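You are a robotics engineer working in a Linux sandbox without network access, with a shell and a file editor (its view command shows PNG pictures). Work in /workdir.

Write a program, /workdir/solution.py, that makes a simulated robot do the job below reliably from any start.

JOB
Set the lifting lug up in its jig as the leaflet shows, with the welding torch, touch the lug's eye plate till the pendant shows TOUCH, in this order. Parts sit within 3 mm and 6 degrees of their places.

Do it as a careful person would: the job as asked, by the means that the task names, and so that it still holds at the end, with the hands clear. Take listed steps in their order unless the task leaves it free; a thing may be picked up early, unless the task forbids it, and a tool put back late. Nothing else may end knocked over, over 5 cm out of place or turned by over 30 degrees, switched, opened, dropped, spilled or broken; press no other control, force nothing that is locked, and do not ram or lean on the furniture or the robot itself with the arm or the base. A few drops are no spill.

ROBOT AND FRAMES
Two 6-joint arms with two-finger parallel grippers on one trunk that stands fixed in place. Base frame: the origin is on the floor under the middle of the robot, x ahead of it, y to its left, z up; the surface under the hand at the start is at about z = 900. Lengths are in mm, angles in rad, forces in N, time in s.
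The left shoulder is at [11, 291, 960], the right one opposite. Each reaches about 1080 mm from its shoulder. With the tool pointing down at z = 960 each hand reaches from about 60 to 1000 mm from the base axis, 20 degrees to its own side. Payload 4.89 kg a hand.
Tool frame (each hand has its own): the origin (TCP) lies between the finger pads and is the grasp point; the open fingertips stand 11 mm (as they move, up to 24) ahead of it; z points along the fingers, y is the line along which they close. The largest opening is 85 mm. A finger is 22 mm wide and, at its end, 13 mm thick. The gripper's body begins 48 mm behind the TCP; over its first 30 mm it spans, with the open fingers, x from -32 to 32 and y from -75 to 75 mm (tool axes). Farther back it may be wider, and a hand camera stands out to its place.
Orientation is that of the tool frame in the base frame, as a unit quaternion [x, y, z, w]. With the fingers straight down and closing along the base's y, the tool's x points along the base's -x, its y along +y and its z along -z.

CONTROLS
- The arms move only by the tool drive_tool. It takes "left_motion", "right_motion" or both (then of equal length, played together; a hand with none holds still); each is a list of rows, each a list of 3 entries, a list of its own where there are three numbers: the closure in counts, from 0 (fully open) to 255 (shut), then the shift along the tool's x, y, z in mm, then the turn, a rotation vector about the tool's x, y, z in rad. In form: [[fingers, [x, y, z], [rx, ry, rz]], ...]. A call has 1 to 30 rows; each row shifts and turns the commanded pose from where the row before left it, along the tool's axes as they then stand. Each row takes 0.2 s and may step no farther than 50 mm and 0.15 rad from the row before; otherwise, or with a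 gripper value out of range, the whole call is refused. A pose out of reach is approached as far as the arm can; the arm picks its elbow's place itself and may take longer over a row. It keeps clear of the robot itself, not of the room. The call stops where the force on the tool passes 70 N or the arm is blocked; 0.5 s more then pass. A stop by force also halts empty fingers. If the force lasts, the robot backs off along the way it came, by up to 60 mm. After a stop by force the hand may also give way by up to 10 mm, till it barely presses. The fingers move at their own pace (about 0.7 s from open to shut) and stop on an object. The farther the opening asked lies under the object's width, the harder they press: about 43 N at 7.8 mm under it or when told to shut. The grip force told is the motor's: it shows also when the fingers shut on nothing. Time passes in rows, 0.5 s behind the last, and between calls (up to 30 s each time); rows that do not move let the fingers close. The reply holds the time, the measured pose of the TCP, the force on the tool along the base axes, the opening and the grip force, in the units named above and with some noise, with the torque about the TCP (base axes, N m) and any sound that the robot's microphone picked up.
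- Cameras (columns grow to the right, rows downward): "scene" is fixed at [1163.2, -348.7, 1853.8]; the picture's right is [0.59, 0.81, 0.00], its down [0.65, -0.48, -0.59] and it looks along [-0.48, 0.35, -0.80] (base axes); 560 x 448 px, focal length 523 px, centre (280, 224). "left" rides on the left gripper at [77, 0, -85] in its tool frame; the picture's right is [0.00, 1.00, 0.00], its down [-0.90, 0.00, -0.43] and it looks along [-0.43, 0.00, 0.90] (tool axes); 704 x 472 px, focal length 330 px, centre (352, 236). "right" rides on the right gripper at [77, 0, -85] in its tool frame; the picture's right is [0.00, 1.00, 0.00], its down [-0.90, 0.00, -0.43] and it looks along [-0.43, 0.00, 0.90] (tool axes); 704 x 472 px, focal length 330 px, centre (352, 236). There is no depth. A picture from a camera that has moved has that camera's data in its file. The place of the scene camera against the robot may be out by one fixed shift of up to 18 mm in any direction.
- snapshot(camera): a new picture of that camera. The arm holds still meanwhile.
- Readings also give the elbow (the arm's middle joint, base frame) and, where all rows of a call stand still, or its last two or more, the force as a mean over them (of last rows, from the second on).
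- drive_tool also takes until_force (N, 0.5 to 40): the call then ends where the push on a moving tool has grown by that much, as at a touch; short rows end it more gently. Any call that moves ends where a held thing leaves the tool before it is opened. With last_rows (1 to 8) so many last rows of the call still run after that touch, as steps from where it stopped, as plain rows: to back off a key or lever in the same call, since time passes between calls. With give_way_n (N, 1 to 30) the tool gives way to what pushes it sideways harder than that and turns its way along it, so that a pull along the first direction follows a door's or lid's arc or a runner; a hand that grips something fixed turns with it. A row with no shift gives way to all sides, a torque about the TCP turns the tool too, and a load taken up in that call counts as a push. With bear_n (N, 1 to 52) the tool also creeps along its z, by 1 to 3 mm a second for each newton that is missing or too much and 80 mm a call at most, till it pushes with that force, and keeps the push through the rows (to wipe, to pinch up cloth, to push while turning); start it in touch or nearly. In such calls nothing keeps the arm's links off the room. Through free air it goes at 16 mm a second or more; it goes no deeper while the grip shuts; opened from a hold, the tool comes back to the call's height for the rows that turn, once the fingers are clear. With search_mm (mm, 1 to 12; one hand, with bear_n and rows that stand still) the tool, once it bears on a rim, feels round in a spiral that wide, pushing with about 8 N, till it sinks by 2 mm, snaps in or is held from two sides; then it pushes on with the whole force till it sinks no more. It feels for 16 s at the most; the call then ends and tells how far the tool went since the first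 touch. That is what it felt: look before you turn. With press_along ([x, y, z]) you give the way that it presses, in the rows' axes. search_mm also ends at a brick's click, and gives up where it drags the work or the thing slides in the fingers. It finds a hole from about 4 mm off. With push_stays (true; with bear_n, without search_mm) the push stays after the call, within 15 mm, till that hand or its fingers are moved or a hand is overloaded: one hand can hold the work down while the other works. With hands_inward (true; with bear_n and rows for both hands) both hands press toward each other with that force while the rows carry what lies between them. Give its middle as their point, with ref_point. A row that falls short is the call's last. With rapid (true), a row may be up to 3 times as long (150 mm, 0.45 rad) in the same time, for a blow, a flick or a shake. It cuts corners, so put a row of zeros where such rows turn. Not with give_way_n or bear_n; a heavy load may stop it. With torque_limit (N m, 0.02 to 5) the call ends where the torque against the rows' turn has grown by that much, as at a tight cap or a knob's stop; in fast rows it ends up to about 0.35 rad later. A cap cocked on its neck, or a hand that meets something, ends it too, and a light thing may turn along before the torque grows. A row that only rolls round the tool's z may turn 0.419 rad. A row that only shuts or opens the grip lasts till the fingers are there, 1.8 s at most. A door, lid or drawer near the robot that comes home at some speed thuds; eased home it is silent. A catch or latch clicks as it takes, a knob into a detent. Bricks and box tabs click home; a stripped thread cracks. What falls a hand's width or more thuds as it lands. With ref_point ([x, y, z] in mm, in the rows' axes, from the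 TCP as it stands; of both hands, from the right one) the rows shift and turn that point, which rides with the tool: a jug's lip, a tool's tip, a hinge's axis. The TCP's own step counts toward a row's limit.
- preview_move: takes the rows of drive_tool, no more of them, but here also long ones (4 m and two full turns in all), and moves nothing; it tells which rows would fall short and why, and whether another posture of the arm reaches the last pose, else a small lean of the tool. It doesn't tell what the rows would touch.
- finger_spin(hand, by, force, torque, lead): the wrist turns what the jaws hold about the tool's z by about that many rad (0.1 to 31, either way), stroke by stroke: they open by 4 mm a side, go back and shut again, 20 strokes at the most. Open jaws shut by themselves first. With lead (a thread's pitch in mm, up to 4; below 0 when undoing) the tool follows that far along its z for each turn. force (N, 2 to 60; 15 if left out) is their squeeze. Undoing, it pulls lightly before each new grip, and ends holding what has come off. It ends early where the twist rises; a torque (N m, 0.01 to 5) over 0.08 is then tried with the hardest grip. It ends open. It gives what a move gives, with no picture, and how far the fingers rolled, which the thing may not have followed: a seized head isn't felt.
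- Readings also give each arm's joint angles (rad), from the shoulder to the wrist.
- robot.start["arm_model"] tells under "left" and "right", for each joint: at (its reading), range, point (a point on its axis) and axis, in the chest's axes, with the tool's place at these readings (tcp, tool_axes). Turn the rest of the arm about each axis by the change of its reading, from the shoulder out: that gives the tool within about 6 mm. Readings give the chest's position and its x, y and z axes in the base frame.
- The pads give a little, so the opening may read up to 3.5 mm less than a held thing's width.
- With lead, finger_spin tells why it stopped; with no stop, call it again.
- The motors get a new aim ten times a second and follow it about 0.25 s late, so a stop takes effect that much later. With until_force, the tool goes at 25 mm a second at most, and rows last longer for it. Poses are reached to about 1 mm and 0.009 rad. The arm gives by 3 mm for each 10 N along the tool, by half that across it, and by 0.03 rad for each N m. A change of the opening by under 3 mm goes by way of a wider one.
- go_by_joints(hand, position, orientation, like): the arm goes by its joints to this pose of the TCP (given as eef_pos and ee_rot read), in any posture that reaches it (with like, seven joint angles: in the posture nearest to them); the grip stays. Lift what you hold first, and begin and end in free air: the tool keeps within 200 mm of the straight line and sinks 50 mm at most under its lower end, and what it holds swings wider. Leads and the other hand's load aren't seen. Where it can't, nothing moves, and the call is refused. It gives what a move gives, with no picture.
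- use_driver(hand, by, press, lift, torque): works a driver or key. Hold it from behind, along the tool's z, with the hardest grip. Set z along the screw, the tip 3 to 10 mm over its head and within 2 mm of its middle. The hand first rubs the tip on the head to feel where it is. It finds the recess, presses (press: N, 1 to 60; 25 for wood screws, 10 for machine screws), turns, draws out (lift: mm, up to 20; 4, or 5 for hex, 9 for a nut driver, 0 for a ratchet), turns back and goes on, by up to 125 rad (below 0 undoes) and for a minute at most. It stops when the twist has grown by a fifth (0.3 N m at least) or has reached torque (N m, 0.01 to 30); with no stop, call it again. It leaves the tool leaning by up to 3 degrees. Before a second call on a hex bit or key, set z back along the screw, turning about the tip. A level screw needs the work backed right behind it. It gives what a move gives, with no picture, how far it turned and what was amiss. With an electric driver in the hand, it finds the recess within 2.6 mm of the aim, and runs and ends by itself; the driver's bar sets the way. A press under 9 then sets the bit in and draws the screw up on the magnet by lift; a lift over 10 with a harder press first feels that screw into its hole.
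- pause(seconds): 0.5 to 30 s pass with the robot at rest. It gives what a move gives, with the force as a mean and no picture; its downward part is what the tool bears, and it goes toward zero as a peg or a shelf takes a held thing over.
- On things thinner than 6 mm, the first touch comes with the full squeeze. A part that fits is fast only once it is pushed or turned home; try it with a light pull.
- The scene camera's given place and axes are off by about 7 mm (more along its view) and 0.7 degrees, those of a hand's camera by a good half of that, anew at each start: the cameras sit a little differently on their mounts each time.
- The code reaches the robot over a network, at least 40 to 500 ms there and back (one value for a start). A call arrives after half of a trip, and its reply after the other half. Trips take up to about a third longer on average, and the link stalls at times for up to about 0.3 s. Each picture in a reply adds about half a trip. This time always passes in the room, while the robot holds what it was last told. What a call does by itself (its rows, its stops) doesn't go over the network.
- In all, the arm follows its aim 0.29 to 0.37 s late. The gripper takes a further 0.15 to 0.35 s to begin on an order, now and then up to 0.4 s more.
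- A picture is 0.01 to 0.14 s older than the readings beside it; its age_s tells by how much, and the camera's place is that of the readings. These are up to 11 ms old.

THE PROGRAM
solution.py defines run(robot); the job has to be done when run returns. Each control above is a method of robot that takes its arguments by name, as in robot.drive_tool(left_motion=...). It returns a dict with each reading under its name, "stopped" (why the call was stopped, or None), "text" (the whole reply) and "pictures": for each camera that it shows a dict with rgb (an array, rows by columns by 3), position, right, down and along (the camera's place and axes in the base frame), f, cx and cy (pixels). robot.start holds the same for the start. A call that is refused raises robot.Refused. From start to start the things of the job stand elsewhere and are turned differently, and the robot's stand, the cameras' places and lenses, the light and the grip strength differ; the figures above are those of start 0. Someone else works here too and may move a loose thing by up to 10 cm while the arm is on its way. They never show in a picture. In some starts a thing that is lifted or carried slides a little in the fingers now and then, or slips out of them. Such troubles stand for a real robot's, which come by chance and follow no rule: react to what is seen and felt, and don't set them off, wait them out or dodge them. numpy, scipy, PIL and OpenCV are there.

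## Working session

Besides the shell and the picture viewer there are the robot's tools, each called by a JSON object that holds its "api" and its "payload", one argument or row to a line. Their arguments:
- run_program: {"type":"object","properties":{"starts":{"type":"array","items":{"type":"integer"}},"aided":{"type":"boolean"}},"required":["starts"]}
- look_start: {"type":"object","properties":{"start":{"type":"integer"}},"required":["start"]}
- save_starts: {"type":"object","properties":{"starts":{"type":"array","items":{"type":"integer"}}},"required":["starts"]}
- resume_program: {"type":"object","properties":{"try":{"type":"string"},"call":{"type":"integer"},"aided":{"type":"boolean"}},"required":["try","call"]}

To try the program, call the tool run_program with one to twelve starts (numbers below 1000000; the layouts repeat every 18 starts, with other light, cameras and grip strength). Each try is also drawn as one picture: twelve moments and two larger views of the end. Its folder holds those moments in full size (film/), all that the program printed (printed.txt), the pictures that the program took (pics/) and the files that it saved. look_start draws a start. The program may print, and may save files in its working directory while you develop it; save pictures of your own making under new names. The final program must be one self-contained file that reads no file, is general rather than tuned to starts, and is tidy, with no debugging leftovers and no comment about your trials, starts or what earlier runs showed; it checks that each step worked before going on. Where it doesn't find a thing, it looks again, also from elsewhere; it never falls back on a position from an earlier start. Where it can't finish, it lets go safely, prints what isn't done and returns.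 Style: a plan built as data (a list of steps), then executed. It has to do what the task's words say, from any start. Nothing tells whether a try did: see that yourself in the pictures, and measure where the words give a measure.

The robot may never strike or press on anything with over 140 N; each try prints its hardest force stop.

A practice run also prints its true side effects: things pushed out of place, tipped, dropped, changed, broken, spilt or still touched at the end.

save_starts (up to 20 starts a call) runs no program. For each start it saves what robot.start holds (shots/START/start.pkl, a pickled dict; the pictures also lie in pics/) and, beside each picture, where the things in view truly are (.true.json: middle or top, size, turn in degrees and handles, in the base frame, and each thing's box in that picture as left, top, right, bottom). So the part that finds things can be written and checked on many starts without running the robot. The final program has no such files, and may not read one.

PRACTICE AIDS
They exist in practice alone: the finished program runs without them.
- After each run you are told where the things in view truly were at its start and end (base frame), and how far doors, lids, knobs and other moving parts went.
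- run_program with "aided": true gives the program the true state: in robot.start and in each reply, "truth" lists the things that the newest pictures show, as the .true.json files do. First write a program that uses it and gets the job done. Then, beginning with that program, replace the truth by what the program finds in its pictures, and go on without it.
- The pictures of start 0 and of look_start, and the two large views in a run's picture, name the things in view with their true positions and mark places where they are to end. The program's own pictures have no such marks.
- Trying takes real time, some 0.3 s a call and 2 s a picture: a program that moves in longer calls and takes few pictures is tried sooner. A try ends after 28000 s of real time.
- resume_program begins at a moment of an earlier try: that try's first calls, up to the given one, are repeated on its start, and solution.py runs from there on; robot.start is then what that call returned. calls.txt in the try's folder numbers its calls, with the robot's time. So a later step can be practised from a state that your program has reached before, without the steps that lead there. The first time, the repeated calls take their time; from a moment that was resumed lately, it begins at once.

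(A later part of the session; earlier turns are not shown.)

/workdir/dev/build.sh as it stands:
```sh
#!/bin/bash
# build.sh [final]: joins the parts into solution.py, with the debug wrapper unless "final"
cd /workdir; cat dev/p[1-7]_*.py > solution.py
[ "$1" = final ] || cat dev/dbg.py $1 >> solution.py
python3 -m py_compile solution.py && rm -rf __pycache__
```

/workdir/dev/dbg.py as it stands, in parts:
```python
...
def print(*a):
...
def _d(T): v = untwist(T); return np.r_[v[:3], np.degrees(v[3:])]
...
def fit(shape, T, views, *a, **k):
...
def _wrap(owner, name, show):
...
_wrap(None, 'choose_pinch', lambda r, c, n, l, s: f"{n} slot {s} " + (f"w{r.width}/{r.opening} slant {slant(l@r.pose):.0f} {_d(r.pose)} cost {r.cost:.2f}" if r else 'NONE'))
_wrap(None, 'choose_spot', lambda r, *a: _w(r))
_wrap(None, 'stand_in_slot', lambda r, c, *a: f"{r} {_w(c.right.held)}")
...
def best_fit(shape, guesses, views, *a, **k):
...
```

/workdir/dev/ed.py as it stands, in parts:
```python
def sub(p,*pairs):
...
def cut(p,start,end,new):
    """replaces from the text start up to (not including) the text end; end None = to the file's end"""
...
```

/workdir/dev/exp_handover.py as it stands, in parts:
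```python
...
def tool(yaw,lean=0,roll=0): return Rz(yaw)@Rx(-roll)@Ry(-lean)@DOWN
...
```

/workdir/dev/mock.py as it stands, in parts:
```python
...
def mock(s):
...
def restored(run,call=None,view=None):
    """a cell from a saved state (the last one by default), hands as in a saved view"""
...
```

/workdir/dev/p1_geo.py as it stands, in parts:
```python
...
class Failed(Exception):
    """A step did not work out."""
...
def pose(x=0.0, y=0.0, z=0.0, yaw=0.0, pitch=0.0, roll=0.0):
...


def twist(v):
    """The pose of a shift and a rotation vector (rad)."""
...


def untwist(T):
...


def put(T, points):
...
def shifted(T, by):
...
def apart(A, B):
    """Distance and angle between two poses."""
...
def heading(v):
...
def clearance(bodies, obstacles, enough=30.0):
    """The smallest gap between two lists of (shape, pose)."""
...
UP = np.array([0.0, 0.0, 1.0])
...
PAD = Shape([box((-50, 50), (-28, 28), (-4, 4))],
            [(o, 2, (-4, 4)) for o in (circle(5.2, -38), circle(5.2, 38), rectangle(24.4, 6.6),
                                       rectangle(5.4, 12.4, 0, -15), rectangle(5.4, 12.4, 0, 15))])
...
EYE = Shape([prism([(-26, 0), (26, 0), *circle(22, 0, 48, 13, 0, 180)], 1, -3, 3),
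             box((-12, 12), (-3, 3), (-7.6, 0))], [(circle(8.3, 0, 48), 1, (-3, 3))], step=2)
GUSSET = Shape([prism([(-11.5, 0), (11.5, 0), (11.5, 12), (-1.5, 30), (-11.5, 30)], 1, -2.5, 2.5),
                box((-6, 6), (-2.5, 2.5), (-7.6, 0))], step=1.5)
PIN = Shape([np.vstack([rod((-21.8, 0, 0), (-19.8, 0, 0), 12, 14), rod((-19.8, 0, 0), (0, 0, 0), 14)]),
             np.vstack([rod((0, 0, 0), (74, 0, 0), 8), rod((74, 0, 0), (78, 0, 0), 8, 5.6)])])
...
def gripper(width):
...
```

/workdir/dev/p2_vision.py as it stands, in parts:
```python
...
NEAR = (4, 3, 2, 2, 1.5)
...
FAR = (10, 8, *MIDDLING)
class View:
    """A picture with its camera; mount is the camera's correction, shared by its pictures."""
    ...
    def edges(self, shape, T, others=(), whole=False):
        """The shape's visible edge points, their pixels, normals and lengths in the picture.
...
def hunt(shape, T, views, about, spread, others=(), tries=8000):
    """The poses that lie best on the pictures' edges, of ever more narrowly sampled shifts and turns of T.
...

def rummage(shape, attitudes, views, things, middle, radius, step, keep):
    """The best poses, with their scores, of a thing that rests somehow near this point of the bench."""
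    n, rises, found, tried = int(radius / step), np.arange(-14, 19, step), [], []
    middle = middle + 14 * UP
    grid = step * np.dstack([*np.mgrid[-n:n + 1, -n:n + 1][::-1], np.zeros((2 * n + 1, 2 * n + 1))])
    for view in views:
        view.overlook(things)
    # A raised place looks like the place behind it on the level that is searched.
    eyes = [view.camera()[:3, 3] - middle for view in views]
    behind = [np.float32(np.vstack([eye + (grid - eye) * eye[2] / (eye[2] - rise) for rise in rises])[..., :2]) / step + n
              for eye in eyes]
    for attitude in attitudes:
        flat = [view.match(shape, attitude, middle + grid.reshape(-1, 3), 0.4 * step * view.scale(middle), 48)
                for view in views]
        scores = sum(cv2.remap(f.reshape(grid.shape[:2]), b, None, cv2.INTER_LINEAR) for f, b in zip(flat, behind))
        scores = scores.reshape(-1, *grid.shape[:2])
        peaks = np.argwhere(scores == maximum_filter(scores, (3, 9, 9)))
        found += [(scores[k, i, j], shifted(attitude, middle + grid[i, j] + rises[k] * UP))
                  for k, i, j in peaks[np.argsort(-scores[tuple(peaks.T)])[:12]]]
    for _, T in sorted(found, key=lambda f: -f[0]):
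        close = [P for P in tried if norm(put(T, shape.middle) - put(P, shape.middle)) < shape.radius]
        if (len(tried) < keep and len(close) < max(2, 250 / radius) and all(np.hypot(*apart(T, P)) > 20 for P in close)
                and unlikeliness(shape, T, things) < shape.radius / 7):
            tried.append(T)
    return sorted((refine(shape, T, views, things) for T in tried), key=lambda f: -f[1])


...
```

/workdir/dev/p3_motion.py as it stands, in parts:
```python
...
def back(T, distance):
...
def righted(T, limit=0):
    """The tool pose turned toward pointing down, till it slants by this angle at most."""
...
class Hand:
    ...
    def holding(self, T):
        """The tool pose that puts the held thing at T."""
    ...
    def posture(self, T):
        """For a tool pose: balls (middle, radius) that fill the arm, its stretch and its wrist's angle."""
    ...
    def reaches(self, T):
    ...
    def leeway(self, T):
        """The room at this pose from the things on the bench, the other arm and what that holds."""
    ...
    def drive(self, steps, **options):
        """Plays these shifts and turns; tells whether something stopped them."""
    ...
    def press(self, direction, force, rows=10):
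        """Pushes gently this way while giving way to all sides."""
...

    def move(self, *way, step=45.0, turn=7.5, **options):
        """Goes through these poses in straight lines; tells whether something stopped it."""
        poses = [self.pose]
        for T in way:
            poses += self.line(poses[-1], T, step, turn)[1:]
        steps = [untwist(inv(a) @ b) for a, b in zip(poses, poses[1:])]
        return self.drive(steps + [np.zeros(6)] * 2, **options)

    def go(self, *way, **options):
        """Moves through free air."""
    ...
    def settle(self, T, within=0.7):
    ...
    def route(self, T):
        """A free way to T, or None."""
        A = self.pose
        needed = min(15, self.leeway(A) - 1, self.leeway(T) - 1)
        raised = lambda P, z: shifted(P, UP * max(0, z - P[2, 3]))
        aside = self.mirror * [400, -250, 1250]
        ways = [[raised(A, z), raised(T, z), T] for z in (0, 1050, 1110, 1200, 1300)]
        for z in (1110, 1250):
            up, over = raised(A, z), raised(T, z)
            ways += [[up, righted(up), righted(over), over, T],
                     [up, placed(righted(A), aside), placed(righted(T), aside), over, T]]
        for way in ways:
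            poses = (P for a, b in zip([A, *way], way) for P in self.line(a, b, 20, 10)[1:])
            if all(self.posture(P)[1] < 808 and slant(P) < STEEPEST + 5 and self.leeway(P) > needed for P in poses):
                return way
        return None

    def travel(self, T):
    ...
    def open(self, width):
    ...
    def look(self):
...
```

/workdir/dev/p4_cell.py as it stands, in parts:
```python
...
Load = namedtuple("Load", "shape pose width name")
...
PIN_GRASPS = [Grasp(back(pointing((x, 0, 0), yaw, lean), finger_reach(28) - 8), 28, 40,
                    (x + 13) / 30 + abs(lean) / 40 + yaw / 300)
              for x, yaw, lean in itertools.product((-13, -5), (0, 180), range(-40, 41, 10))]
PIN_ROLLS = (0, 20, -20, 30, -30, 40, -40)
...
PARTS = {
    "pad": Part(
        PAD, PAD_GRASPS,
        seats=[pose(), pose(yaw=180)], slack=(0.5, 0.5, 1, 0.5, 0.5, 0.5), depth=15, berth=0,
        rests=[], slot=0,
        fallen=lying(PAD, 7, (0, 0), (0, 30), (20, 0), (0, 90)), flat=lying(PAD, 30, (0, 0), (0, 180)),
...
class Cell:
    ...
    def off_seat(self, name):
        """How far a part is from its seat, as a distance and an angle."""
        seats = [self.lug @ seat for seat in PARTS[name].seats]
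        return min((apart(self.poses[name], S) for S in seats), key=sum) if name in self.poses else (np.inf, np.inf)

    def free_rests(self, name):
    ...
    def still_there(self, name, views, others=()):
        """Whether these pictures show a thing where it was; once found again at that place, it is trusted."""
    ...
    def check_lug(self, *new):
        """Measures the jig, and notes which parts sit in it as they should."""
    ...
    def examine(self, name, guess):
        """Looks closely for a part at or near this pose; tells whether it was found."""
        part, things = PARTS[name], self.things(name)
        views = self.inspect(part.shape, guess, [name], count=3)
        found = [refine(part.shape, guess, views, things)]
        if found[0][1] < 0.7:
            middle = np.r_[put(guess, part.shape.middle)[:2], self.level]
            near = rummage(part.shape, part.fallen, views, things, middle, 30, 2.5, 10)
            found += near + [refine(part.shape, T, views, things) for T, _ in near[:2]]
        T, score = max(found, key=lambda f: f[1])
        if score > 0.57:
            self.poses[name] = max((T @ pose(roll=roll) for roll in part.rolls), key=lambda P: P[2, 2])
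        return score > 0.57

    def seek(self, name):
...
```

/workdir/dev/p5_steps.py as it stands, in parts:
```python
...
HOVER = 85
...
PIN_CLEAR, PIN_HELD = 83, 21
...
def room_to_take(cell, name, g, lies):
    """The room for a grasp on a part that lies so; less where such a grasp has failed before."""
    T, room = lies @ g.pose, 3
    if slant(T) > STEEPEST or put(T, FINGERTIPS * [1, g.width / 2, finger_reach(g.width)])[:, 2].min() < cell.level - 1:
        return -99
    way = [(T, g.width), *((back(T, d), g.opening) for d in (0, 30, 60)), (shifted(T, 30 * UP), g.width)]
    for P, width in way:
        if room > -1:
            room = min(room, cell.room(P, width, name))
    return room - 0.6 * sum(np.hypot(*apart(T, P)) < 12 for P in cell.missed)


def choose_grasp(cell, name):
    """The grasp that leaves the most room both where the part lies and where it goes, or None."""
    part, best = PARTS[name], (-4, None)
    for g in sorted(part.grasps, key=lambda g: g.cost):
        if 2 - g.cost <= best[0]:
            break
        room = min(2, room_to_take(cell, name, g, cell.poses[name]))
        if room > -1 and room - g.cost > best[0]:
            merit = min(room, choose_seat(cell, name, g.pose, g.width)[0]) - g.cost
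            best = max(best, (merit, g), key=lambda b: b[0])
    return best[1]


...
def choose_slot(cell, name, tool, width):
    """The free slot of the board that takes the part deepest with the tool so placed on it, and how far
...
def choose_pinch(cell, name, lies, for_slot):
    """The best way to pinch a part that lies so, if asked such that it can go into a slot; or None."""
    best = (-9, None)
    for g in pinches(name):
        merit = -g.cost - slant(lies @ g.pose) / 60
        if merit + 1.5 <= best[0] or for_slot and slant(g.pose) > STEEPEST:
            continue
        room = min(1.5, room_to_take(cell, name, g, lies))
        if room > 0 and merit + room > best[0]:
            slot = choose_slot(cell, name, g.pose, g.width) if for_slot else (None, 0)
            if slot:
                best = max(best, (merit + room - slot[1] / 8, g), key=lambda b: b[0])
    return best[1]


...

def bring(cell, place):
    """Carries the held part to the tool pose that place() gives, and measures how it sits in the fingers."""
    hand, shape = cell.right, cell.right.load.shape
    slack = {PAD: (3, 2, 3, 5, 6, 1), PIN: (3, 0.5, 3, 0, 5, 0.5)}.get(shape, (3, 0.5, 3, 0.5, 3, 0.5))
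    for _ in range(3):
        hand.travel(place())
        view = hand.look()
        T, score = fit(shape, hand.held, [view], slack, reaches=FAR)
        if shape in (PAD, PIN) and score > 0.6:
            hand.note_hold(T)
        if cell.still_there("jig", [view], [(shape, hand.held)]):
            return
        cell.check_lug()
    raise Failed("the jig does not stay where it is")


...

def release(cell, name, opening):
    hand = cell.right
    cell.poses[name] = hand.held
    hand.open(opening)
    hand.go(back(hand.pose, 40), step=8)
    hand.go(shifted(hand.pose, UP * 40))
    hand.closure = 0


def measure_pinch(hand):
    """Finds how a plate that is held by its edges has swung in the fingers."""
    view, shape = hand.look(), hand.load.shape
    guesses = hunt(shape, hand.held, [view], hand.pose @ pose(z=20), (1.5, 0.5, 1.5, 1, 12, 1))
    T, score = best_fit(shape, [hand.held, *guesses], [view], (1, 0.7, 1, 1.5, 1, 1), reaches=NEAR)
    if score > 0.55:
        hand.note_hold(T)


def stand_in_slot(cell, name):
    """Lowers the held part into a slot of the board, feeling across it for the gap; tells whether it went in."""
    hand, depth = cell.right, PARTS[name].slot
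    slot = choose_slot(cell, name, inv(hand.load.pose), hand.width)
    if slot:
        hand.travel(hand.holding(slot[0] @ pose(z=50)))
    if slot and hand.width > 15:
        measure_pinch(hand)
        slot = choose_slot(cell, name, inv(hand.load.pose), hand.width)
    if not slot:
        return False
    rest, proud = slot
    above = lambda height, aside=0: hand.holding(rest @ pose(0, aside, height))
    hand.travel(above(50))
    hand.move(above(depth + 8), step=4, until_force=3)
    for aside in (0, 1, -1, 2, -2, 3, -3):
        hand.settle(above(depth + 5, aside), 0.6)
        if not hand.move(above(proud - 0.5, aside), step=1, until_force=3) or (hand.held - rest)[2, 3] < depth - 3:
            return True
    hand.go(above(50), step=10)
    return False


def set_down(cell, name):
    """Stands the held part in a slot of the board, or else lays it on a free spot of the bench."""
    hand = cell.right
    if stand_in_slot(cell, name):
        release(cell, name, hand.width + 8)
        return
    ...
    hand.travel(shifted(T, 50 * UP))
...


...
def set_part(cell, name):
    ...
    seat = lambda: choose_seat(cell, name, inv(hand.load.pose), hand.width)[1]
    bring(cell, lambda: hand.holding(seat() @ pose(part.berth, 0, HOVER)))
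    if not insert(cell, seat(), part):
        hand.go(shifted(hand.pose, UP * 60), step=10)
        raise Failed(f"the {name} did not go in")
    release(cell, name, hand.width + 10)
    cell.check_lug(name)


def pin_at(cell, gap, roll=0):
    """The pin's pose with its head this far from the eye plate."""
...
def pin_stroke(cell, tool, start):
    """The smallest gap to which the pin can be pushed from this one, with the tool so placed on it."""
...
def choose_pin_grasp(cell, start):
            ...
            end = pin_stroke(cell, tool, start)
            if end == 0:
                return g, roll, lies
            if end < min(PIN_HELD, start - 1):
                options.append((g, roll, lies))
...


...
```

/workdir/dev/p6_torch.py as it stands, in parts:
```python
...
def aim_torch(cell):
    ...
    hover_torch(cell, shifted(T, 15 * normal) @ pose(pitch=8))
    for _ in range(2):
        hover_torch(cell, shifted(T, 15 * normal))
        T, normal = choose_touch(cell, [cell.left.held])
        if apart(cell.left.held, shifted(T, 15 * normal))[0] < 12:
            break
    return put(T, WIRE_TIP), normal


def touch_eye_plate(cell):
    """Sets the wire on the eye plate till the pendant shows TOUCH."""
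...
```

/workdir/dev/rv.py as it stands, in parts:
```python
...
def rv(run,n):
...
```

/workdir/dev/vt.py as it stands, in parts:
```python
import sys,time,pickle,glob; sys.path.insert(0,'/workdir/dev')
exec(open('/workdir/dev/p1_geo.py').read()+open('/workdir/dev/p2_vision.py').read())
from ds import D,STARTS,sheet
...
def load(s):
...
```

```bash
cd /workdir; cat > /tmp/a.py <<'E'
exec(open('dev/rv.py').read())
rng=np.random.default_rng(0)
for sh_name in ('GUSSET','EYE'):
  out=[]
  for f in sorted(glob.glob('runs/02[5-9]*/v*.pkl')+glob.glob('runs/030*/v*.pkl')):
    d=pickle.load(open(f,'rb')); ld=d.get('load',[None])[0]
    if not ld or ld[0]!=sh_name or d['side']!='right' or d['hands'][0][0]>10: continue
    v=View(d['picture'],d['mount'],[(gripper(round(w)),T) for w,T in d['hands']]); tool=d['hands'][0][1]; sh=globals()[sh_name]; H=tool@ld[1]
    r=[fit(sh,shifted(H,-k*UP),[v],(0.7,0.5,3,0.5,2,0.5),reaches=NEAR) for k in range(-9,22,3)]
    T,s=max(r,key=lambda x:x[1]); dz=(T-H)[2,3]; sec=max([q for P,q in r if abs((P-T)[2,3])>3],default=0)
    out.append(f"{dz:.1f}/{s:.2f}/{sec:.2f}")
  print(sh_name,' '.join(out))
E
OMP_NUM_THREADS=1 python3 /tmp/a.py
```

```text
GUSSET 1.2/0.80/0.62 -0.9/0.69/0.63 0.3/0.79/0.65 -1.3/0.67/0.56 -3.5/0.80/0.73 -0.3/0.81/0.61 1.4/0.80/0.67 0.9/0.82/0.63 -0.4/0.70/0.56 1.6/0.74/0.67 0.8/0.81/0.61 -0.3/0.78/0.62 -1.0/0.83/0.73 1.0/0.83/0.67 -1.3/0.82/0.61 -1.1/0.70/0.62 -12.4/0.80/0.64 -1.1/0.79/0.66 -0.3/0.72/0.58 -0.4/0.78/0.60 -2.0/0.83/0.69 -1.5/0.78/0.59 0.6/0.78/0.64 0.6/0.71/0.59
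EYE 1.6/0.82/0.77 0.5/0.82/0.78 1.4/0.78/0.75 7.6/0.74/0.72 1.2/0.81/0.78 0.1/0.76/0.71 1.2/0.81/0.75 1.9/0.82/0.78 1.3/0.79/0.78 0.7/0.80/0.74 0.6/0.79/0.75 2.4/0.80/0.75 0.2/0.80/0.74 1.2/0.83/0.80
```

```bash
cd /workdir; cat > /tmp/a.py <<'E'
exec(open('dev/mock.py').read())
c=restored('030_start1105',255,58); h=c.right
print(c.poses['jig'][:3,3],heading(c.poses['jig'][:3,0]),c.poses['leaflet'][:3,3], h.pose[:3,3], h.leeway(h.pose))
start=17.3
for g,roll in sorted(itertools.product(PIN_GRASPS,PIN_ROLLS),key=lambda o:o[0].cost+abs(o[1])/40):
    tool=pose(roll=roll)@g.pose; lies=pin_at(c,start,roll)
    if h.reaches(shifted(pin_at(c,start)@tool,HOVER*UP)) and room_to_take(c,'pin',g,lies)>0:
        T=back(lies@g.pose,60)
        h.cell.readings['right_width']=38
        print(untwist(g.pose)[:3],round(heading(-g.pose[:3,0])),roll,pin_stroke(c,tool,start),'lee',[round(h.leeway(shifted(T,z*UP)),1) for z in (0,20,40,60,100,150,200,300)],h.route(T) is not None, round(h.posture(T)[2]))
E
OMP_NUM_THREADS=1 python3 /tmp/a.py
```

```text
[467.4  38.8 899.7] 165.12505491801502 [486.8 354.8 900. ] [ 487.4   36.8 1069.7] 30.0
[-13.   -0.   16.3] 180 0 inf lee [np.float64(13.4), np.float64(17.0), np.float64(19.2), np.float64(28.7), 30.0, 30.0, 30.0, 30.0] True 37
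[-4.8  0.  14.1] 0 0 7.68888888888889 lee [np.float64(16.5), 30.0, 30.0, 30.0, 30.0, 30.0, 30.0, 30.0] True -136
[-10.2   0.   16.1] 0 20 1.9222222222222225 lee [np.float64(25.6), 30.0, 30.0, 30.0, 30.0, 30.0, 30.0, 30.0] True -145
[-13.    0.   16.3] 0 30 inf lee [30.0, 30.0, 30.0, 30.0, 30.0, 30.0, 30.0, 30.0] True -153
[-13.    0.   16.3] 0 -30 0.0 lee [np.float64(27.4), np.float64(19.0), np.float64(11.3), np.float64(19.7), 30.0, 30.0, 30.0, 30.0] False -129
[ 0.6  0.  15.4] 0 0 13.455555555555556 lee [np.float64(23.0), 30.0, 30.0, 30.0, 30.0, 30.0, 30.0, 30.0] True -137
[-10.2  -0.   16.1] 180 0 1.9222222222222225 lee [np.float64(25.4), 30.0, 30.0, 30.0, 30.0, 30.0, 30.0, 30.0] True 40
[-5.  -0.  16.3] 180 0 7.68888888888889 lee [np.float64(20.0), np.float64(21.7), np.float64(26.5), np.float64(28.7), 30.0, 30.0, 30.0, 30.0] True 37
[-2.5  0.  12.5] 0 0 13.455555555555556 lee [np.float64(13.7), np.float64(28.4), 30.0, 30.0, 30.0, 30.0, 30.0, 30.0] True -136
[-7.4  0.  15.4] 0 20 3.844444444444445 lee [np.float64(20.4), 30.0, 30.0, 30.0, 30.0, 30.0, 30.0, 30.0] True -140
[-7.4  0.  15.4] 0 -20 5.7666666666666675 lee [np.float64(20.3), np.float64(29.0), 30.0, 30.0, 30.0, 30.0, 30.0, 30.0] True -132
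[-10.2   0.   16.1] 0 30 1.9222222222222225 lee [np.float64(25.5), 30.0, 30.0, 30.0, 30.0, 30.0, 30.0, 30.0] True -146
[-10.2   0.   16.1] 0 -30 1.9222222222222225 lee [np.float64(25.3), np.float64(19.1), np.float64(18.3), 30.0, 30.0, 30.0, 30.0, 30.0] True -128
[-13.    0.   16.3] 0 40 0.0 lee [30.0, 30.0, 30.0, 30.0, 30.0, 30.0, 30.0, 30.0] True -155
[-13.    0.   16.3] 0 -40 0.0 lee [30.0, 30.0, 30.0, np.float64(26.3), 30.0, 30.0, 30.0, 30.0] True -123
[-15.8   0.   16.1] 0 -30 0.0 lee [np.float64(9.9), np.float64(7.6), np.float64(10.8), np.float64(9.2), 30.0, 30.0, 30.0, 30.0] False -130
[ 3.2  0.  14.1] 0 0 17.3 lee [np.float64(20.1), 30.0, 30.0, 30.0, 30.0, 30.0, 30.0, 30.0] True -136
[-2.2  0.  16.1] 0 20 9.61111111111111 lee [np.float64(26.9), 30.0, 30.0, 30.0, 30.0, 30.0, 30.0, 30.0] True -145
[-5.   0.  16.3] 0 30 7.68888888888889 lee [30.0, 30.0, 30.0, 30.0, 30.0, 30.0, 30.0, 30.0] True -152
[-5.   0.  16.3] 0 -30 7.68888888888889 lee [np.float64(27.1), np.float64(19.4), np.float64(11.3), np.float64(20.0), 30.0, 30.0, 30.0, 30.0] False -129
[-13.   -0.   16.3] 180 20 0.0 lee [30.0, 30.0, 30.0, 30.0, 30.0, 30.0, 30.0, 30.0] True 30
[-13.   -0.   16.3] 180 -20 0.0 lee [np.float64(14.8), np.float64(17.0), np.float64(18.5), np.float64(19.2), 30.0, 30.0, 30.0, 30.0] True 46
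[-7.4 -0.  15.4] 180 0 3.844444444444445 lee [np.float64(20.3), 30.0, 30.0, 30.0, 30.0, 30.0, 30.0, 30.0] True 42
[-2.2 -0.  16.1] 180 0 9.61111111111111 lee [np.float64(26.8), 30.0, 30.0, 30.0, 30.0, 30.0, 30.0, 30.0] True 40
[-4.8  0.  14.1] 0 20 7.68888888888889 lee [np.float64(16.4), 30.0, 30.0, 30.0, 30.0, 30.0, 30.0, 30.0] True -137
[-4.8  0.  14.1] 0 -20 7.68888888888889 lee [np.float64(16.3), 30.0, 30.0, 30.0, 30.0, 30.0, 30.0, 30.0] True -132
[-7.4  0.  15.4] 0 30 3.844444444444445 lee [np.float64(20.3), 30.0, 30.0, 30.0, 30.0, 30.0, 30.0, 30.0] True -140
[-7.4  0.  15.4] 0 -30 5.7666666666666675 lee [np.float64(20.2), np.float64(29.6), 30.0, 30.0, 30.0, 30.0, 30.0, 30.0] True -128
[-10.2   0.   16.1] 0 40 1.9222222222222225 lee [np.float64(25.5), 30.0, 30.0, 30.0, 30.0, 30.0, 30.0, 30.0] True -146
[-10.2   0.   16.1] 0 -40 1.9222222222222225 lee [np.float64(25.3), 30.0, 30.0, 30.0, 30.0, 30.0, 30.0, 30.0] True -123
[-15.8   0.   16.1] 0 -40 0.0 lee [np.float64(28.9), np.float64(26.2), np.float64(18.5), np.float64(19.1), 30.0, 30.0, 30.0, 30.0] False -124
[ 0.6  0.  15.4] 0 20 13.455555555555556 lee [np.float64(23.1), 30.0, 30.0, 30.0, 30.0, 30.0, 30.0, 30.0] True -140
[ 0.6  0.  15.4] 0 -20 13.455555555555556 lee [np.float64(23.0), 30.0, 30.0, 30.0, 30.0, 30.0, 30.0, 30.0] True -132
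[-2.2  0.  16.1] 0 30 9.61111111111111 lee [np.float64(26.8), 30.0, 30.0, 30.0, 30.0, 30.0, 30.0, 30.0] True -146
[-2.2  0.  16.1] 0 -30 9.61111111111111 lee [np.float64(26.7), np.float64(19.7), np.float64(19.7), 30.0, 30.0, 30.0, 30.0, 30.0] True -128
[-5.   0.  16.3] 0 40 7.68888888888889 lee [30.0, 30.0, 30.0, 30.0, 30.0, 30.0, 30.0, 30.0] True -154
[-5.   0.  16.3] 0 -40 7.68888888888889 lee [30.0, 30.0, 30.0, np.float64(26.7), 30.0, 30.0, 30.0, 30.0] True -123
[-7.8  0.  16.1] 0 -30 7.68888888888889 lee [np.float64(13.2), np.float64(15.5), np.float64(11.1), np.float64(8.1), 30.0, 30.0, 30.0, 30.0] False -130
[-13.   -0.   16.3] 180 30 0.0 lee [30.0, 30.0, 30.0, 30.0, 30.0, 30.0, 30.0, 30.0] True 27
[-13.   -0.   16.3] 180 -30 0.0 lee [30.0, np.float64(25.4), np.float64(20.0), np.float64(25.4), 30.0, 30.0, 30.0, 30.0] True 51
[-10.2  -0.   16.1] 180 20 1.9222222222222225 lee [np.float64(25.6), 30.0, 30.0, 30.0, 30.0, 30.0, 30.0, 30.0] True 35
[-10.2  -0.   16.1] 180 -20 1.9222222222222225 lee [np.float64(25.4), 30.0, 30.0, 30.0, 30.0, 30.0, 30.0, 30.0] True 47
[-4.8 -0.  14.1] 180 0 7.68888888888889 lee [np.float64(16.5), 30.0, 30.0, 30.0, 30.0, 30.0, 30.0, 30.0] True 44
[-5.  -0.  16.3] 180 20 7.68888888888889 lee [30.0, 30.0, 30.0, 30.0, 30.0, 30.0, 30.0, 30.0] True 30
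[-5.  -0.  16.3] 180 -20 7.68888888888889 lee [np.float64(21.6), np.float64(23.6), np.float64(25.8), np.float64(26.4), 30.0, 30.0, 30.0, 30.0] True 46
[ 0.6 -0.  15.4] 180 0 13.455555555555556 lee [np.float64(23.0), 30.0, 30.0, 30.0, 30.0, 30.0, 30.0, 30.0] True 43
[-2.5  0.  12.5] 0 20 13.455555555555556 lee [np.float64(14.0), np.float64(27.6), 30.0, 30.0, 30.0, 30.0, 30.0, 30.0] True -134
[-2.5  0.  12.5] 0 -20 13.455555555555556 lee [np.float64(13.9), np.float64(27.5), 30.0, 30.0, 30.0, 30.0, 30.0, 30.0] True -134
[-4.8  0.  14.1] 0 30 7.68888888888889 lee [np.float64(16.5), 30.0, 30.0, 30.0, 30.0, 30.0, 30.0, 30.0] True -135
[-4.8  0.  14.1] 0 -30 7.68888888888889 lee [np.float64(16.4), 30.0, 30.0, 30.0, 30.0, 30.0, 30.0, 30.0] True -129
[-7.4  0.  15.4] 0 40 5.7666666666666675 lee [np.float64(20.4), 30.0, 30.0, 30.0, 30.0, 30.0, 30.0, 30.0] True -139
[-7.4  0.  15.4] 0 -40 5.7666666666666675 lee [np.float64(20.2), 30.0, 30.0, 30.0, 30.0, 30.0, 30.0, 30.0] True -124
[ 3.2  0.  14.1] 0 20 15.377777777777778 lee [np.float64(20.2), 30.0, 30.0, 30.0, 30.0, 30.0, 30.0, 30.0] True -136
[ 3.2  0.  14.1] 0 -20 17.3 lee [np.float64(20.1), 30.0, 30.0, 30.0, 30.0, 30.0, 30.0, 30.0] True -131
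[ 0.6  0.  15.4] 0 30 11.533333333333335 lee [np.float64(23.1), 30.0, 30.0, 30.0, 30.0, 30.0, 30.0, 30.0] True -140
[ 0.6  0.  15.4] 0 -30 13.455555555555556 lee [np.float64(22.9), 30.0, 30.0, 30.0, 30.0, 30.0, 30.0, 30.0] True -128
[-2.2  0.  16.1] 0 40 9.61111111111111 lee [np.float64(26.9), 30.0, 30.0, 30.0, 30.0, 30.0, 30.0, 30.0] True -146
[-2.2  0.  16.1] 0 -40 9.61111111111111 lee [np.float64(26.7), 30.0, 30.0, 30.0, 30.0, 30.0, 30.0, 30.0] True -123
[-7.8  0.  16.1] 0 -40 7.68888888888889 lee [30.0, np.float64(26.3), np.float64(23.8), np.float64(24.4), 30.0, 30.0, 30.0, 30.0] False -124
[-15.8   0.   16.1] 180 30 0.0 lee [np.float64(21.2), np.float64(23.8), np.float64(29.7), 30.0, 30.0, 30.0, 30.0, 30.0] True 20
[-15.8   0.   16.1] 180 -30 0.0 lee [np.float64(9.9), np.float64(7.6), np.float64(11.2), np.float64(13.8), 30.0, 30.0, 30.0, 30.0] True 50
[-13.   -0.   16.3] 180 40 0.0 lee [30.0, 30.0, 30.0, 30.0, 30.0, 30.0, 30.0, 30.0] True 25
[-13.   -0.   16.3] 180 -40 0.0 lee [30.0, 30.0, 30.0, 30.0, 30.0, 30.0, 30.0, 30.0] True 57
[-10.2  -0.   16.1] 180 30 1.9222222222222225 lee [np.float64(25.5), 30.0, 30.0, 30.0, 30.0, 30.0, 30.0, 30.0] True 34
[-10.2  -0.   16.1] 180 -30 1.9222222222222225 lee [np.float64(25.3), 30.0, 30.0, 30.0, 30.0, 30.0, 30.0, 30.0] True 52
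[-7.4 -0.  15.4] 180 20 3.844444444444445 lee [np.float64(20.4), 30.0, 30.0, 30.0, 30.0, 30.0, 30.0, 30.0] True 40
[-7.4 -0.  15.4] 180 -20 5.7666666666666675 lee [np.float64(20.3), 30.0, 30.0, 30.0, 30.0, 30.0, 30.0, 30.0] True 48
[-2.5 -0.  12.5] 180 0 13.455555555555556 lee [np.float64(13.7), np.float64(28.4), 30.0, 30.0, 30.0, 30.0, 30.0, 30.0] True 44
[-5.  -0.  16.3] 180 30 7.68888888888889 lee [30.0, 30.0, 30.0, 30.0, 30.0, 30.0, 30.0, 30.0] True 28
[-5.  -0.  16.3] 180 -30 7.68888888888889 lee [30.0, np.float64(27.1), np.float64(26.5), np.float64(28.3), 30.0, 30.0, 30.0, 30.0] True 51
[-2.2 -0.  16.1] 180 20 9.61111111111111 lee [np.float64(26.9), 30.0, 30.0, 30.0, 30.0, 30.0, 30.0, 30.0] True 35
[-2.2 -0.  16.1] 180 -20 9.61111111111111 lee [np.float64(26.8), 30.0, 30.0, 30.0, 30.0, 30.0, 30.0, 30.0] True 48
[ 3.2 -0.  14.1] 180 0 17.3 lee [np.float64(20.1), 30.0, 30.0, 30.0, 30.0, 30.0, 30.0, 30.0] True 44
[-2.5  0.  12.5] 0 30 13.455555555555556 lee [np.float64(13.7), np.float64(26.4), 30.0, 30.0, 30.0, 30.0, 30.0, 30.0] True -132
[-2.5  0.  12.5] 0 -30 13.455555555555556 lee [np.float64(13.6), np.float64(26.3), 30.0, 30.0, 30.0, 30.0, 30.0, 30.0] True -131
[-4.8  0.  14.1] 0 40 9.61111111111111 lee [np.float64(16.4), np.float64(29.5), 30.0, 30.0, 30.0, 30.0, 30.0, 30.0] True -133
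[-4.8  0.  14.1] 0 -40 9.61111111111111 lee [np.float64(16.2), np.float64(29.3), 30.0, 30.0, 30.0, 30.0, 30.0, 30.0] True -125
[ 3.2  0.  14.1] 0 30 15.377777777777778 lee [np.float64(20.2), 30.0, 30.0, 30.0, 30.0, 30.0, 30.0, 30.0] True -135
[ 3.2  0.  14.1] 0 -30 17.3 lee [np.float64(20.0), 30.0, 30.0, 30.0, 30.0, 30.0, 30.0, 30.0] True -128
[ 0.6  0.  15.4] 0 40 13.455555555555556 lee [np.float64(23.1), 30.0, 30.0, 30.0, 30.0, 30.0, 30.0, 30.0] True -138
[ 0.6  0.  15.4] 0 -40 13.455555555555556 lee [np.float64(22.9), 30.0, 30.0, 30.0, 30.0, 30.0, 30.0, 30.0] True -123
[-15.8   0.   16.1] 180 40 0.0 lee [np.float64(21.3), np.float64(27.8), 30.0, 30.0, 30.0, 30.0, 30.0, 30.0] True 16
[-15.8   0.   16.1] 180 -40 0.0 lee [np.float64(28.9), np.float64(26.2), np.float64(18.5), np.float64(19.1), 30.0, 30.0, 30.0, 30.0] True 56
[-10.2  -0.   16.1] 180 40 1.9222222222222225 lee [np.float64(25.5), 30.0, 30.0, 30.0, 30.0, 30.0, 30.0, 30.0] True 34
[-10.2  -0.   16.1] 180 -40 1.9222222222222225 lee [np.float64(25.3), 30.0, 30.0, 30.0, 30.0, 30.0, 30.0, 30.0] True 57
[-7.4 -0.  15.4] 180 30 3.844444444444445 lee [np.float64(20.3), 30.0, 30.0, 30.0, 30.0, 30.0, 30.0, 30.0] True 40
[-7.4 -0.  15.4] 180 -30 5.7666666666666675 lee [np.float64(20.2), 30.0, 30.0, 30.0, 30.0, 30.0, 30.0, 30.0] True 52
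[-4.8 -0.  14.1] 180 20 7.68888888888889 lee [np.float64(16.4), 30.0, 30.0, 30.0, 30.0, 30.0, 30.0, 30.0] True 43
[-4.8 -0.  14.1] 180 -20 7.68888888888889 lee [np.float64(16.3), 30.0, 30.0, 30.0, 30.0, 30.0, 30.0, 30.0] True 48
[-7.8  0.  16.1] 180 30 7.68888888888889 lee [np.float64(27.4), 30.0, 30.0, 30.0, 30.0, 30.0, 30.0, 30.0] True 20
[-7.8  0.  16.1] 180 -30 7.68888888888889 lee [np.float64(13.2), np.float64(15.5), np.float64(15.3), np.float64(12.8), 30.0, 30.0, 30.0, 30.0] True 50
[-5.  -0.  16.3] 180 40 7.68888888888889 lee [30.0, 30.0, 30.0, 30.0, 30.0, 30.0, 30.0, 30.0] True 26
[-5.  -0.  16.3] 180 -40 7.68888888888889 lee [30.0, 30.0, 30.0, 30.0, 30.0, 30.0, 30.0, 30.0] True 57
[-2.2 -0.  16.1] 180 30 9.61111111111111 lee [np.float64(26.8), 30.0, 30.0, 30.0, 30.0, 30.0, 30.0, 30.0] True 34
[-2.2 -0.  16.1] 180 -30 9.61111111111111 lee [np.float64(26.7), 30.0, 30.0, 30.0, 30.0, 30.0, 30.0, 30.0] True 52
[ 0.6 -0.  15.4] 180 20 13.455555555555556 lee [np.float64(23.1), 30.0, 30.0, 30.0, 30.0, 30.0, 30.0, 30.0] True 40
[ 0.6 -0.  15.4] 180 -20 13.455555555555556 lee [np.float64(23.0), 30.0, 30.0, 30.0, 30.0, 30.0, 30.0, 30.0] True 48
[-2.5  0.  12.5] 0 40 13.455555555555556 lee [np.float64(14.0), np.float64(24.9), 30.0, 30.0, 30.0, 30.0, 30.0, 30.0] True -128
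[-2.5  0.  12.5] 0 -40 13.455555555555556 lee [np.float64(13.8), np.float64(24.8), 30.0, 30.0, 30.0, 30.0, 30.0, 30.0] True -127
[ 3.2  0.  14.1] 0 40 17.3 lee [np.float64(20.2), np.float64(29.2), 30.0, 30.0, 30.0, 30.0, 30.0, 30.0] True -132
[ 3.2  0.  14.1] 0 -40 17.3 lee [np.float64(20.1), np.float64(29.2), 30.0, 30.0, 30.0, 30.0, 30.0, 30.0] True -124
[-7.4 -0.  15.4] 180 40 5.7666666666666675 lee [np.float64(20.4), 30.0, 30.0, 30.0, 30.0, 30.0, 30.0, 30.0] True 41
[-7.4 -0.  15.4] 180 -40 5.7666666666666675 lee [np.float64(20.2), 30.0, 30.0, 30.0, 30.0, 30.0, 30.0, 30.0] True 56
[-4.8 -0.  14.1] 180 30 7.68888888888889 lee [np.float64(16.5), 30.0, 30.0, 30.0, 30.0, 30.0, 30.0, 30.0] True 45
[-4.8 -0.  14.1] 180 -30 7.68888888888889 lee [np.float64(16.4), 30.0, 30.0, 30.0, 30.0, 30.0, 30.0, 30.0] True 51
[-2.5 -0.  12.5] 180 20 13.455555555555556 lee [np.float64(14.0), np.float64(27.6), 30.0, 30.0, 30.0, 30.0, 30.0, 30.0] True 46
[-2.5 -0.  12.5] 180 -20 13.455555555555556 lee [np.float64(13.9), np.float64(27.5), 30.0, 30.0, 30.0, 30.0, 30.0, 30.0] True 46
[-7.8  0.  16.1] 180 40 7.68888888888889 lee [np.float64(27.5), 30.0, 30.0, 30.0, 30.0, 30.0, 30.0, 30.0] True 16
[-7.8  0.  16.1] 180 -40 7.68888888888889 lee [30.0, np.float64(26.3), np.float64(23.8), np.float64(26.3), 30.0, 30.0, 30.0, 30.0] True 56
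[-2.2 -0.  16.1] 180 40 9.61111111111111 lee [np.float64(26.9), 30.0, 30.0, 30.0, 30.0, 30.0, 30.0, 30.0] True 34
[-2.2 -0.  16.1] 180 -40 9.61111111111111 lee [np.float64(26.7), 30.0, 30.0, 30.0, 30.0, 30.0, 30.0, 30.0] True 57
[ 0.6 -0.  15.4] 180 30 11.533333333333335 lee [np.float64(23.1), 30.0, 30.0, 30.0, 30.0, 30.0, 30.0, 30.0] True 40
[ 0.6 -0.  15.4] 180 -30 13.455555555555556 lee [np.float64(22.9), 30.0, 30.0, 30.0, 30.0, 30.0, 30.0, 30.0] True 52
[ 3.2 -0.  14.1] 180 20 15.377777777777778 lee [np.float64(20.2), 30.0, 30.0, 30.0, 30.0, 30.0, 30.0, 30.0] True 44
[ 3.2 -0.  14.1] 180 -20 17.3 lee [np.float64(20.1), 30.0, 30.0, 30.0, 30.0, 30.0, 30.0, 30.0] True 49
[-4.8 -0.  14.1] 180 40 9.61111111111111 lee [np.float64(16.4), np.float64(29.5), 30.0, 30.0, 30.0, 30.0, 30.0, 30.0] True 47
[-4.8 -0.  14.1] 180 -40 9.61111111111111 lee [np.float64(16.2), np.float64(29.3), 30.0, 30.0, 30.0, 30.0, 30.0, 30.0] True 55
[-2.5 -0.  12.5] 180 30 13.455555555555556 lee [np.float64(13.7), np.float64(26.4), 30.0, 30.0, 30.0, 30.0, 30.0, 30.0] True 48
[-2.5 -0.  12.5] 180 -30 13.455555555555556 lee [np.float64(13.6), np.float64(26.3), 30.0, 30.0, 30.0, 30.0, 30.0, 30.0] True 49
[ 0.6 -0.  15.4] 180 40 13.455555555555556 lee [np.float64(23.1), 30.0, 30.0, 30.0, 30.0, 30.0, 30.0, 30.0] True 42
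[ 0.6 -0.  15.4] 180 -40 13.455555555555556 lee [np.float64(22.9), 30.0, 30.0, 30.0, 30.0, 30.0, 30.0, 30.0] True 57
[ 3.2 -0.  14.1] 180 30 15.377777777777778 lee [np.float64(20.2), 30.0, 30.0, 30.0, 30.0, 30.0, 30.0, 30.0] True 45
[ 3.2 -0.  14.1] 180 -30 17.3 lee [np.float64(20.0), 30.0, 30.0, 30.0, 30.0, 30.0, 30.0, 30.0] True 52
[-2.5 -0.  12.5] 180 40 13.455555555555556 lee [np.float64(14.0), np.float64(24.9), 30.0, 30.0, 30.0, 30.0, 30.0, 30.0] True 52
[-2.5 -0.  12.5] 180 -40 13.455555555555556 lee [np.float64(13.8), np.float64(24.8), 30.0, 30.0, 30.0, 30.0, 30.0, 30.0] True 53
[ 3.2 -0.  14.1] 180 40 17.3 lee [np.float64(20.2), np.float64(29.2), 30.0, 30.0, 30.0, 30.0, 30.0, 30.0] True 48
[ 3.2 -0.  14.1] 180 -40 17.3 lee [np.float64(20.1), np.float64(29.2), 30.0, 30.0, 30.0, 30.0, 30.0, 30.0] True 56
```

```bash
cd /workdir; python3 - <<'E'
exec(open('dev/ed.py').read())
sub('p3_motion.py',
("""            ways += [[up, righted(up), righted(over), over, T],
""","""            ways += [[up, righted(up), righted(over), over, T], [up, raised(back(T, 70), z), back(T, 70), T],
"""),
("""    def move(self, *way, step=45.0""","""    def hemmed_in(self, direction):
        \"\"\"Whether the held thing, eased off what it stands on, meets something when moved a little this way.\"\"\"
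        eased = shifted(self.pose, 1.5 * UP)
        self.move(eased)
        met = self.move(shifted(eased, 3 * direction), step=0.5, until_force=2.5)
        self.move(eased)
        return met

    def move(self, *way, step=45.0"""))
sub('p2_vision.py',
("""def rummage(shape""","""def rested(shape, T, things, flat):
    \"\"\"A measured pose, made to lie flat if it nearly does, and set on what is under it.\"\"\"
    middle, up = put(T, shape.middle), max((T[:3, :3] @ A[2, :3] for A in flat), key=lambda up: up[2])
    if up[2] > np.cos(np.radians(6)):
        T = pose(*middle) @ twist(np.r_[0, 0, 0, np.cross(up, UP)]) @ pose(*-middle) @ T
    rise = min(np.arange(-2, 2.1, 0.25), key=lambda z: abs(clearance([(shape, shifted(T, z * UP))], things)) + abs(z) / 3)
    return shifted(T, rise * UP)


def rummage(shape"""))
sub('p4_cell.py',
("""        if score > 0.57:
            self.poses[name] = max((T @ pose(roll=roll) for roll in part.rolls), key=lambda P: P[2, 2])
        return score > 0.57
""","""        if score < 0.57 or len(views) < 2:
            return False
        T = max((T @ pose(roll=roll) for roll in part.rolls), key=lambda P: P[2, 2])
        self.poses[name] = rested(part.shape, T, things, part.flat)
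        return True
"""),
("""        return min((apart(self.poses[name], S) for S in seats), key=sum) if name in self.poses else (np.inf, np.inf)
""","""        poses = [self.poses[name] @ pose(roll=roll) for roll in PARTS[name].rolls] if name in self.poses else []
        return min((apart(T, S) for T in poses for S in seats), key=sum, default=(np.inf, np.inf))
"""))
sub('p5_steps.py',
("""    return room - 0.6 * sum(np.hypot(*apart(T, P)) < 12 for P in cell.missed)""",
 """    return min(room, 2) - 0.7 * sum(np.hypot(*apart(T, P)) < 12 for P in cell.missed)"""),
("""        room = min(2, room_to_take(cell, name, g, cell.poses[name]))""","""        room = room_to_take(cell, name, g, cell.poses[name])"""),
("""        if room > 0 and merit + room > best[0]:""","""        if room > -0.5 and merit + room > best[0]:"""),
("""            if end == 0:
                return g, roll, lies""","""            if end == 0 and cell.right.route(back(lies @ g.pose, 60)):
                return g, roll, lies"""),
("""            if end < min(PIN_HELD, start - 1):""","""            if 0 < end < min(PIN_HELD, start - 1):"""),
("""    bring(cell, lambda: hand.holding(seat() @ pose(part.berth, 0, HOVER)))
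    if not insert(cell, seat(), part):
        hand.go(shifted(hand.pose, UP * 60), step=10)
        raise Failed(f"the {name} did not go in")
    release(cell, name, hand.width + 10)
    cell.check_lug(name)
""","""    for _ in range(2):
        bring(cell, lambda: hand.holding(seat() @ pose(part.berth, 0, HOVER)))
        if insert(cell, seat(), part):
            release(cell, name, hand.width + 10)
            cell.check_lug(name)
            return
        hand.go(shifted(hand.pose, UP * 60), step=10)
    raise Failed(f"the {name} did not go in")
"""))
cut('p5_steps.py','def bring(cell, place):','def release(', '''def measure_hold(hand, view):
    """Finds how the held part sits in the fingers: it may have slid down, or swung if it is held by its edges."""
    shape, held = hand.load.shape, hand.held
    slack = {PAD: (3, 2, 3, 5, 6, 1), PIN: (3, 0.5, 3, 0, 5, 0.5)}.get(shape, (0.7, 0.5, 3, 0.5, 2, 0.5))
    guesses = [shifted(held, -slide * UP) for slide in range(3, 22, 3)]
    if pinched := shape in (EYE, GUSSET) and hand.width > 15:
        slack = (1, 0.7, 1, 1.5, 1, 1)
        guesses += hunt(shape, held, [view], hand.pose @ pose(z=20), (1.5, 0.5, 1.5, 1, 12, 1))
    T, score = fit(shape, held, [view], slack, reaches=FAR if shape in (PAD, PIN) else NEAR)
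    moved, likelier = best_fit(shape, guesses, [view], slack, reaches=NEAR)
    if likelier > max(score + 0.03, 0.6):
        hand.note_hold(moved)
    elif score > 0.6 and (pinched or shape in (PAD, PIN) or (held - T)[2, 3] > 3):
        hand.note_hold(T)


def bring(cell, place):
    """Carries the held part to the tool pose that place() gives, and checks the hold and the jig from there."""
    hand = cell.right
    for _ in range(3):
        hand.travel(place())
        view = hand.look()
        measure_hold(hand, view)
        if cell.still_there("jig", [view], [(hand.load.shape, hand.held)]):
            return
        cell.check_lug()
    raise Failed("the jig does not stay where it is")


def feel_in(hand, seat, depth, proud=0):
    """Lowers the held part from just over its seat, feeling round for the opening; tells whether it went in."""
    height, down = lambda: (hand.held - seat)[2, 3], -UP @ hand.pose[:3, :3]
    hand.drive([np.r_[down, 0, 0, 0]] * int(height() - proud + 3), until_force=4)
    for radius in (3, 6, 0):
        if height() < proud + 1.5:
            return True
        engaged = height() > depth - 2 and hand.hemmed_in(seat[:3, 1])
        if engaged or height() < depth - 2:
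            hand.press(-UP, 8)
        if engaged or height() < min(5 + proud, depth - 4):
            return True
        if radius:
            hand.rest(bear_n=8, search_mm=radius, press_along=down.tolist())
    return False


def insert(cell, seat, part):
    """Lowers the held part into its seat, with the hand close beside what stands there; tells whether it went home."""
    hand, depth = cell.right, part.depth
    above = lambda height, aside=0: hand.holding(seat @ pose(aside, 0, height))
    hand.settle(above(HOVER, part.berth), 2.0)
    if not hand.move(above(depth + 17, part.berth), step=5, until_force=4):
        for aside in (0, -1.2, 1.2, -0.6) if part.berth else (0,):
            hand.settle(above(depth + 16, aside), 0.8)
            if not hand.move(above(depth + 3, aside), step=3, until_force=4):
                hand.settle(above(depth + 3), 0.7)
                break
    return abs(inv(seat) @ hand.held)[0, 3] < 2.5 and feel_in(hand, seat, depth)


''')
cut('p5_steps.py','def measure_pinch(hand):','def set_down(', '''def stand_in_slot(cell, name):
    """Lowers the held part into a slot of the board; tells whether it went in."""
    hand, depth = cell.right, PARTS[name].slot
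    choose = lambda: choose_slot(cell, name, inv(hand.load.pose), hand.width)
    if slot := choose():
        hand.travel(hand.holding(slot[0] @ pose(z=50)))
        measure_hold(hand, hand.look())
    if not (slot and (slot := choose())):
        return False
    rest, proud = slot
    above = lambda height: hand.holding(rest @ pose(z=height))
    hand.travel(above(50))
    if not hand.move(above(depth + 6), step=4, until_force=3):
        hand.settle(above(depth + 4), 0.6)
    if feel_in(hand, rest, depth, proud):
        return True
    hand.go(above(50), step=10)
    return False


''')
sub('dbg.py',("_wrap(None, 'choose_spot'","_wrap(Hand, 'hemmed_in', lambda r, *a: str(r))\n_wrap(None, 'feel_in', lambda r, h, s, *a: f\"{r} {_d(inv(s)@h.held)}\")\n_wrap(None, 'choose_spot'"))
E
dev/build.sh; cat > /tmp/a.py <<'E'
exec(open('dev/rv.py').read())
class H:
    def note_hold(s,T): s.new=T
for sh_name in ('GUSSET','EYE','PAD','PIN'):
  out=[]
  for f in sorted(glob.glob('runs/02[5-9]*/v*.pkl')+glob.glob('runs/030*/v*.pkl')):
    d=pickle.load(open(f,'rb')); ld=d.get('load',[None])[0]
    if not ld or ld[0]!=sh_name or d['side']!='right': continue
    v=View(d['picture'],d['mount'],[(gripper(round(w)),T) for w,T in d['hands']]); tool=d['hands'][0][1]; sh=globals()[sh_name]
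    r=[]
    for s in (0,6,12):
        h=H(); h.pose=tool; h.width=d['hands'][0][0]; h.load=Load(sh,ld[1],0,''); h.held=h.new=shifted(tool@ld[1],s*UP); measure_hold(h,v); r.append(f"{(h.new-tool@ld[1])[2,3]:.0f}")
    out.append('/'.join(r).replace('-0','0'))
  print(sh_name,' '.join(out))
E
OMP_NUM_THREADS=1 python3 /tmp/a.py
```

```text
GUSSET 0/1/1 0/-1/-1 0/0/0 -1/-1/-1 -4/-4/-4 0/0/0 0/1/1 0/1/1 0/0/0 0/2/2 0/1/1 0/0/0 0/-1/-1 0/1/1 0/0/-1 0/0/-1 0/0/0 0/0/0 0/-1/-1 -1/-1/-1 0/-1/-1 -12/-12/-12 0/-3/-3 0/-1/-1 0/0/0 0/0/0 0/0/0 0/-2/-2 0/-2/-2 0/1/1 0/1/1
EYE 0/2/2 0/2/1 0/6/1 0/6/8 0/1/1 0/0/0 0/1/1 0/2/2 0/1/1 0/0/0 0/1/1 0/1/1 0/2/2 0/0/0 0/1/1
PAD 0/0/0 1/1/1 0/0/0 0/0/0 1/1/1 0/0/0 1/1/1 0/0/0 1/1/1 2/2/2 1/1/1 -1/-1/-1 0/0/0 0/0/0 -5/-5/-5 0/0/0 0/0/0 -1/-1/-1 -1/-1/-1 0/0/0 0/0/0 1/1/1 0/0/0 0/0/0
PIN 0/-1/-1 -1/-1/-1 0/0/0 -1/-1/-1 1/1/1 -1/-1/-1 0/0/0
```

```bash
cd /workdir; dev/build.sh
```

```text
(no output)
```

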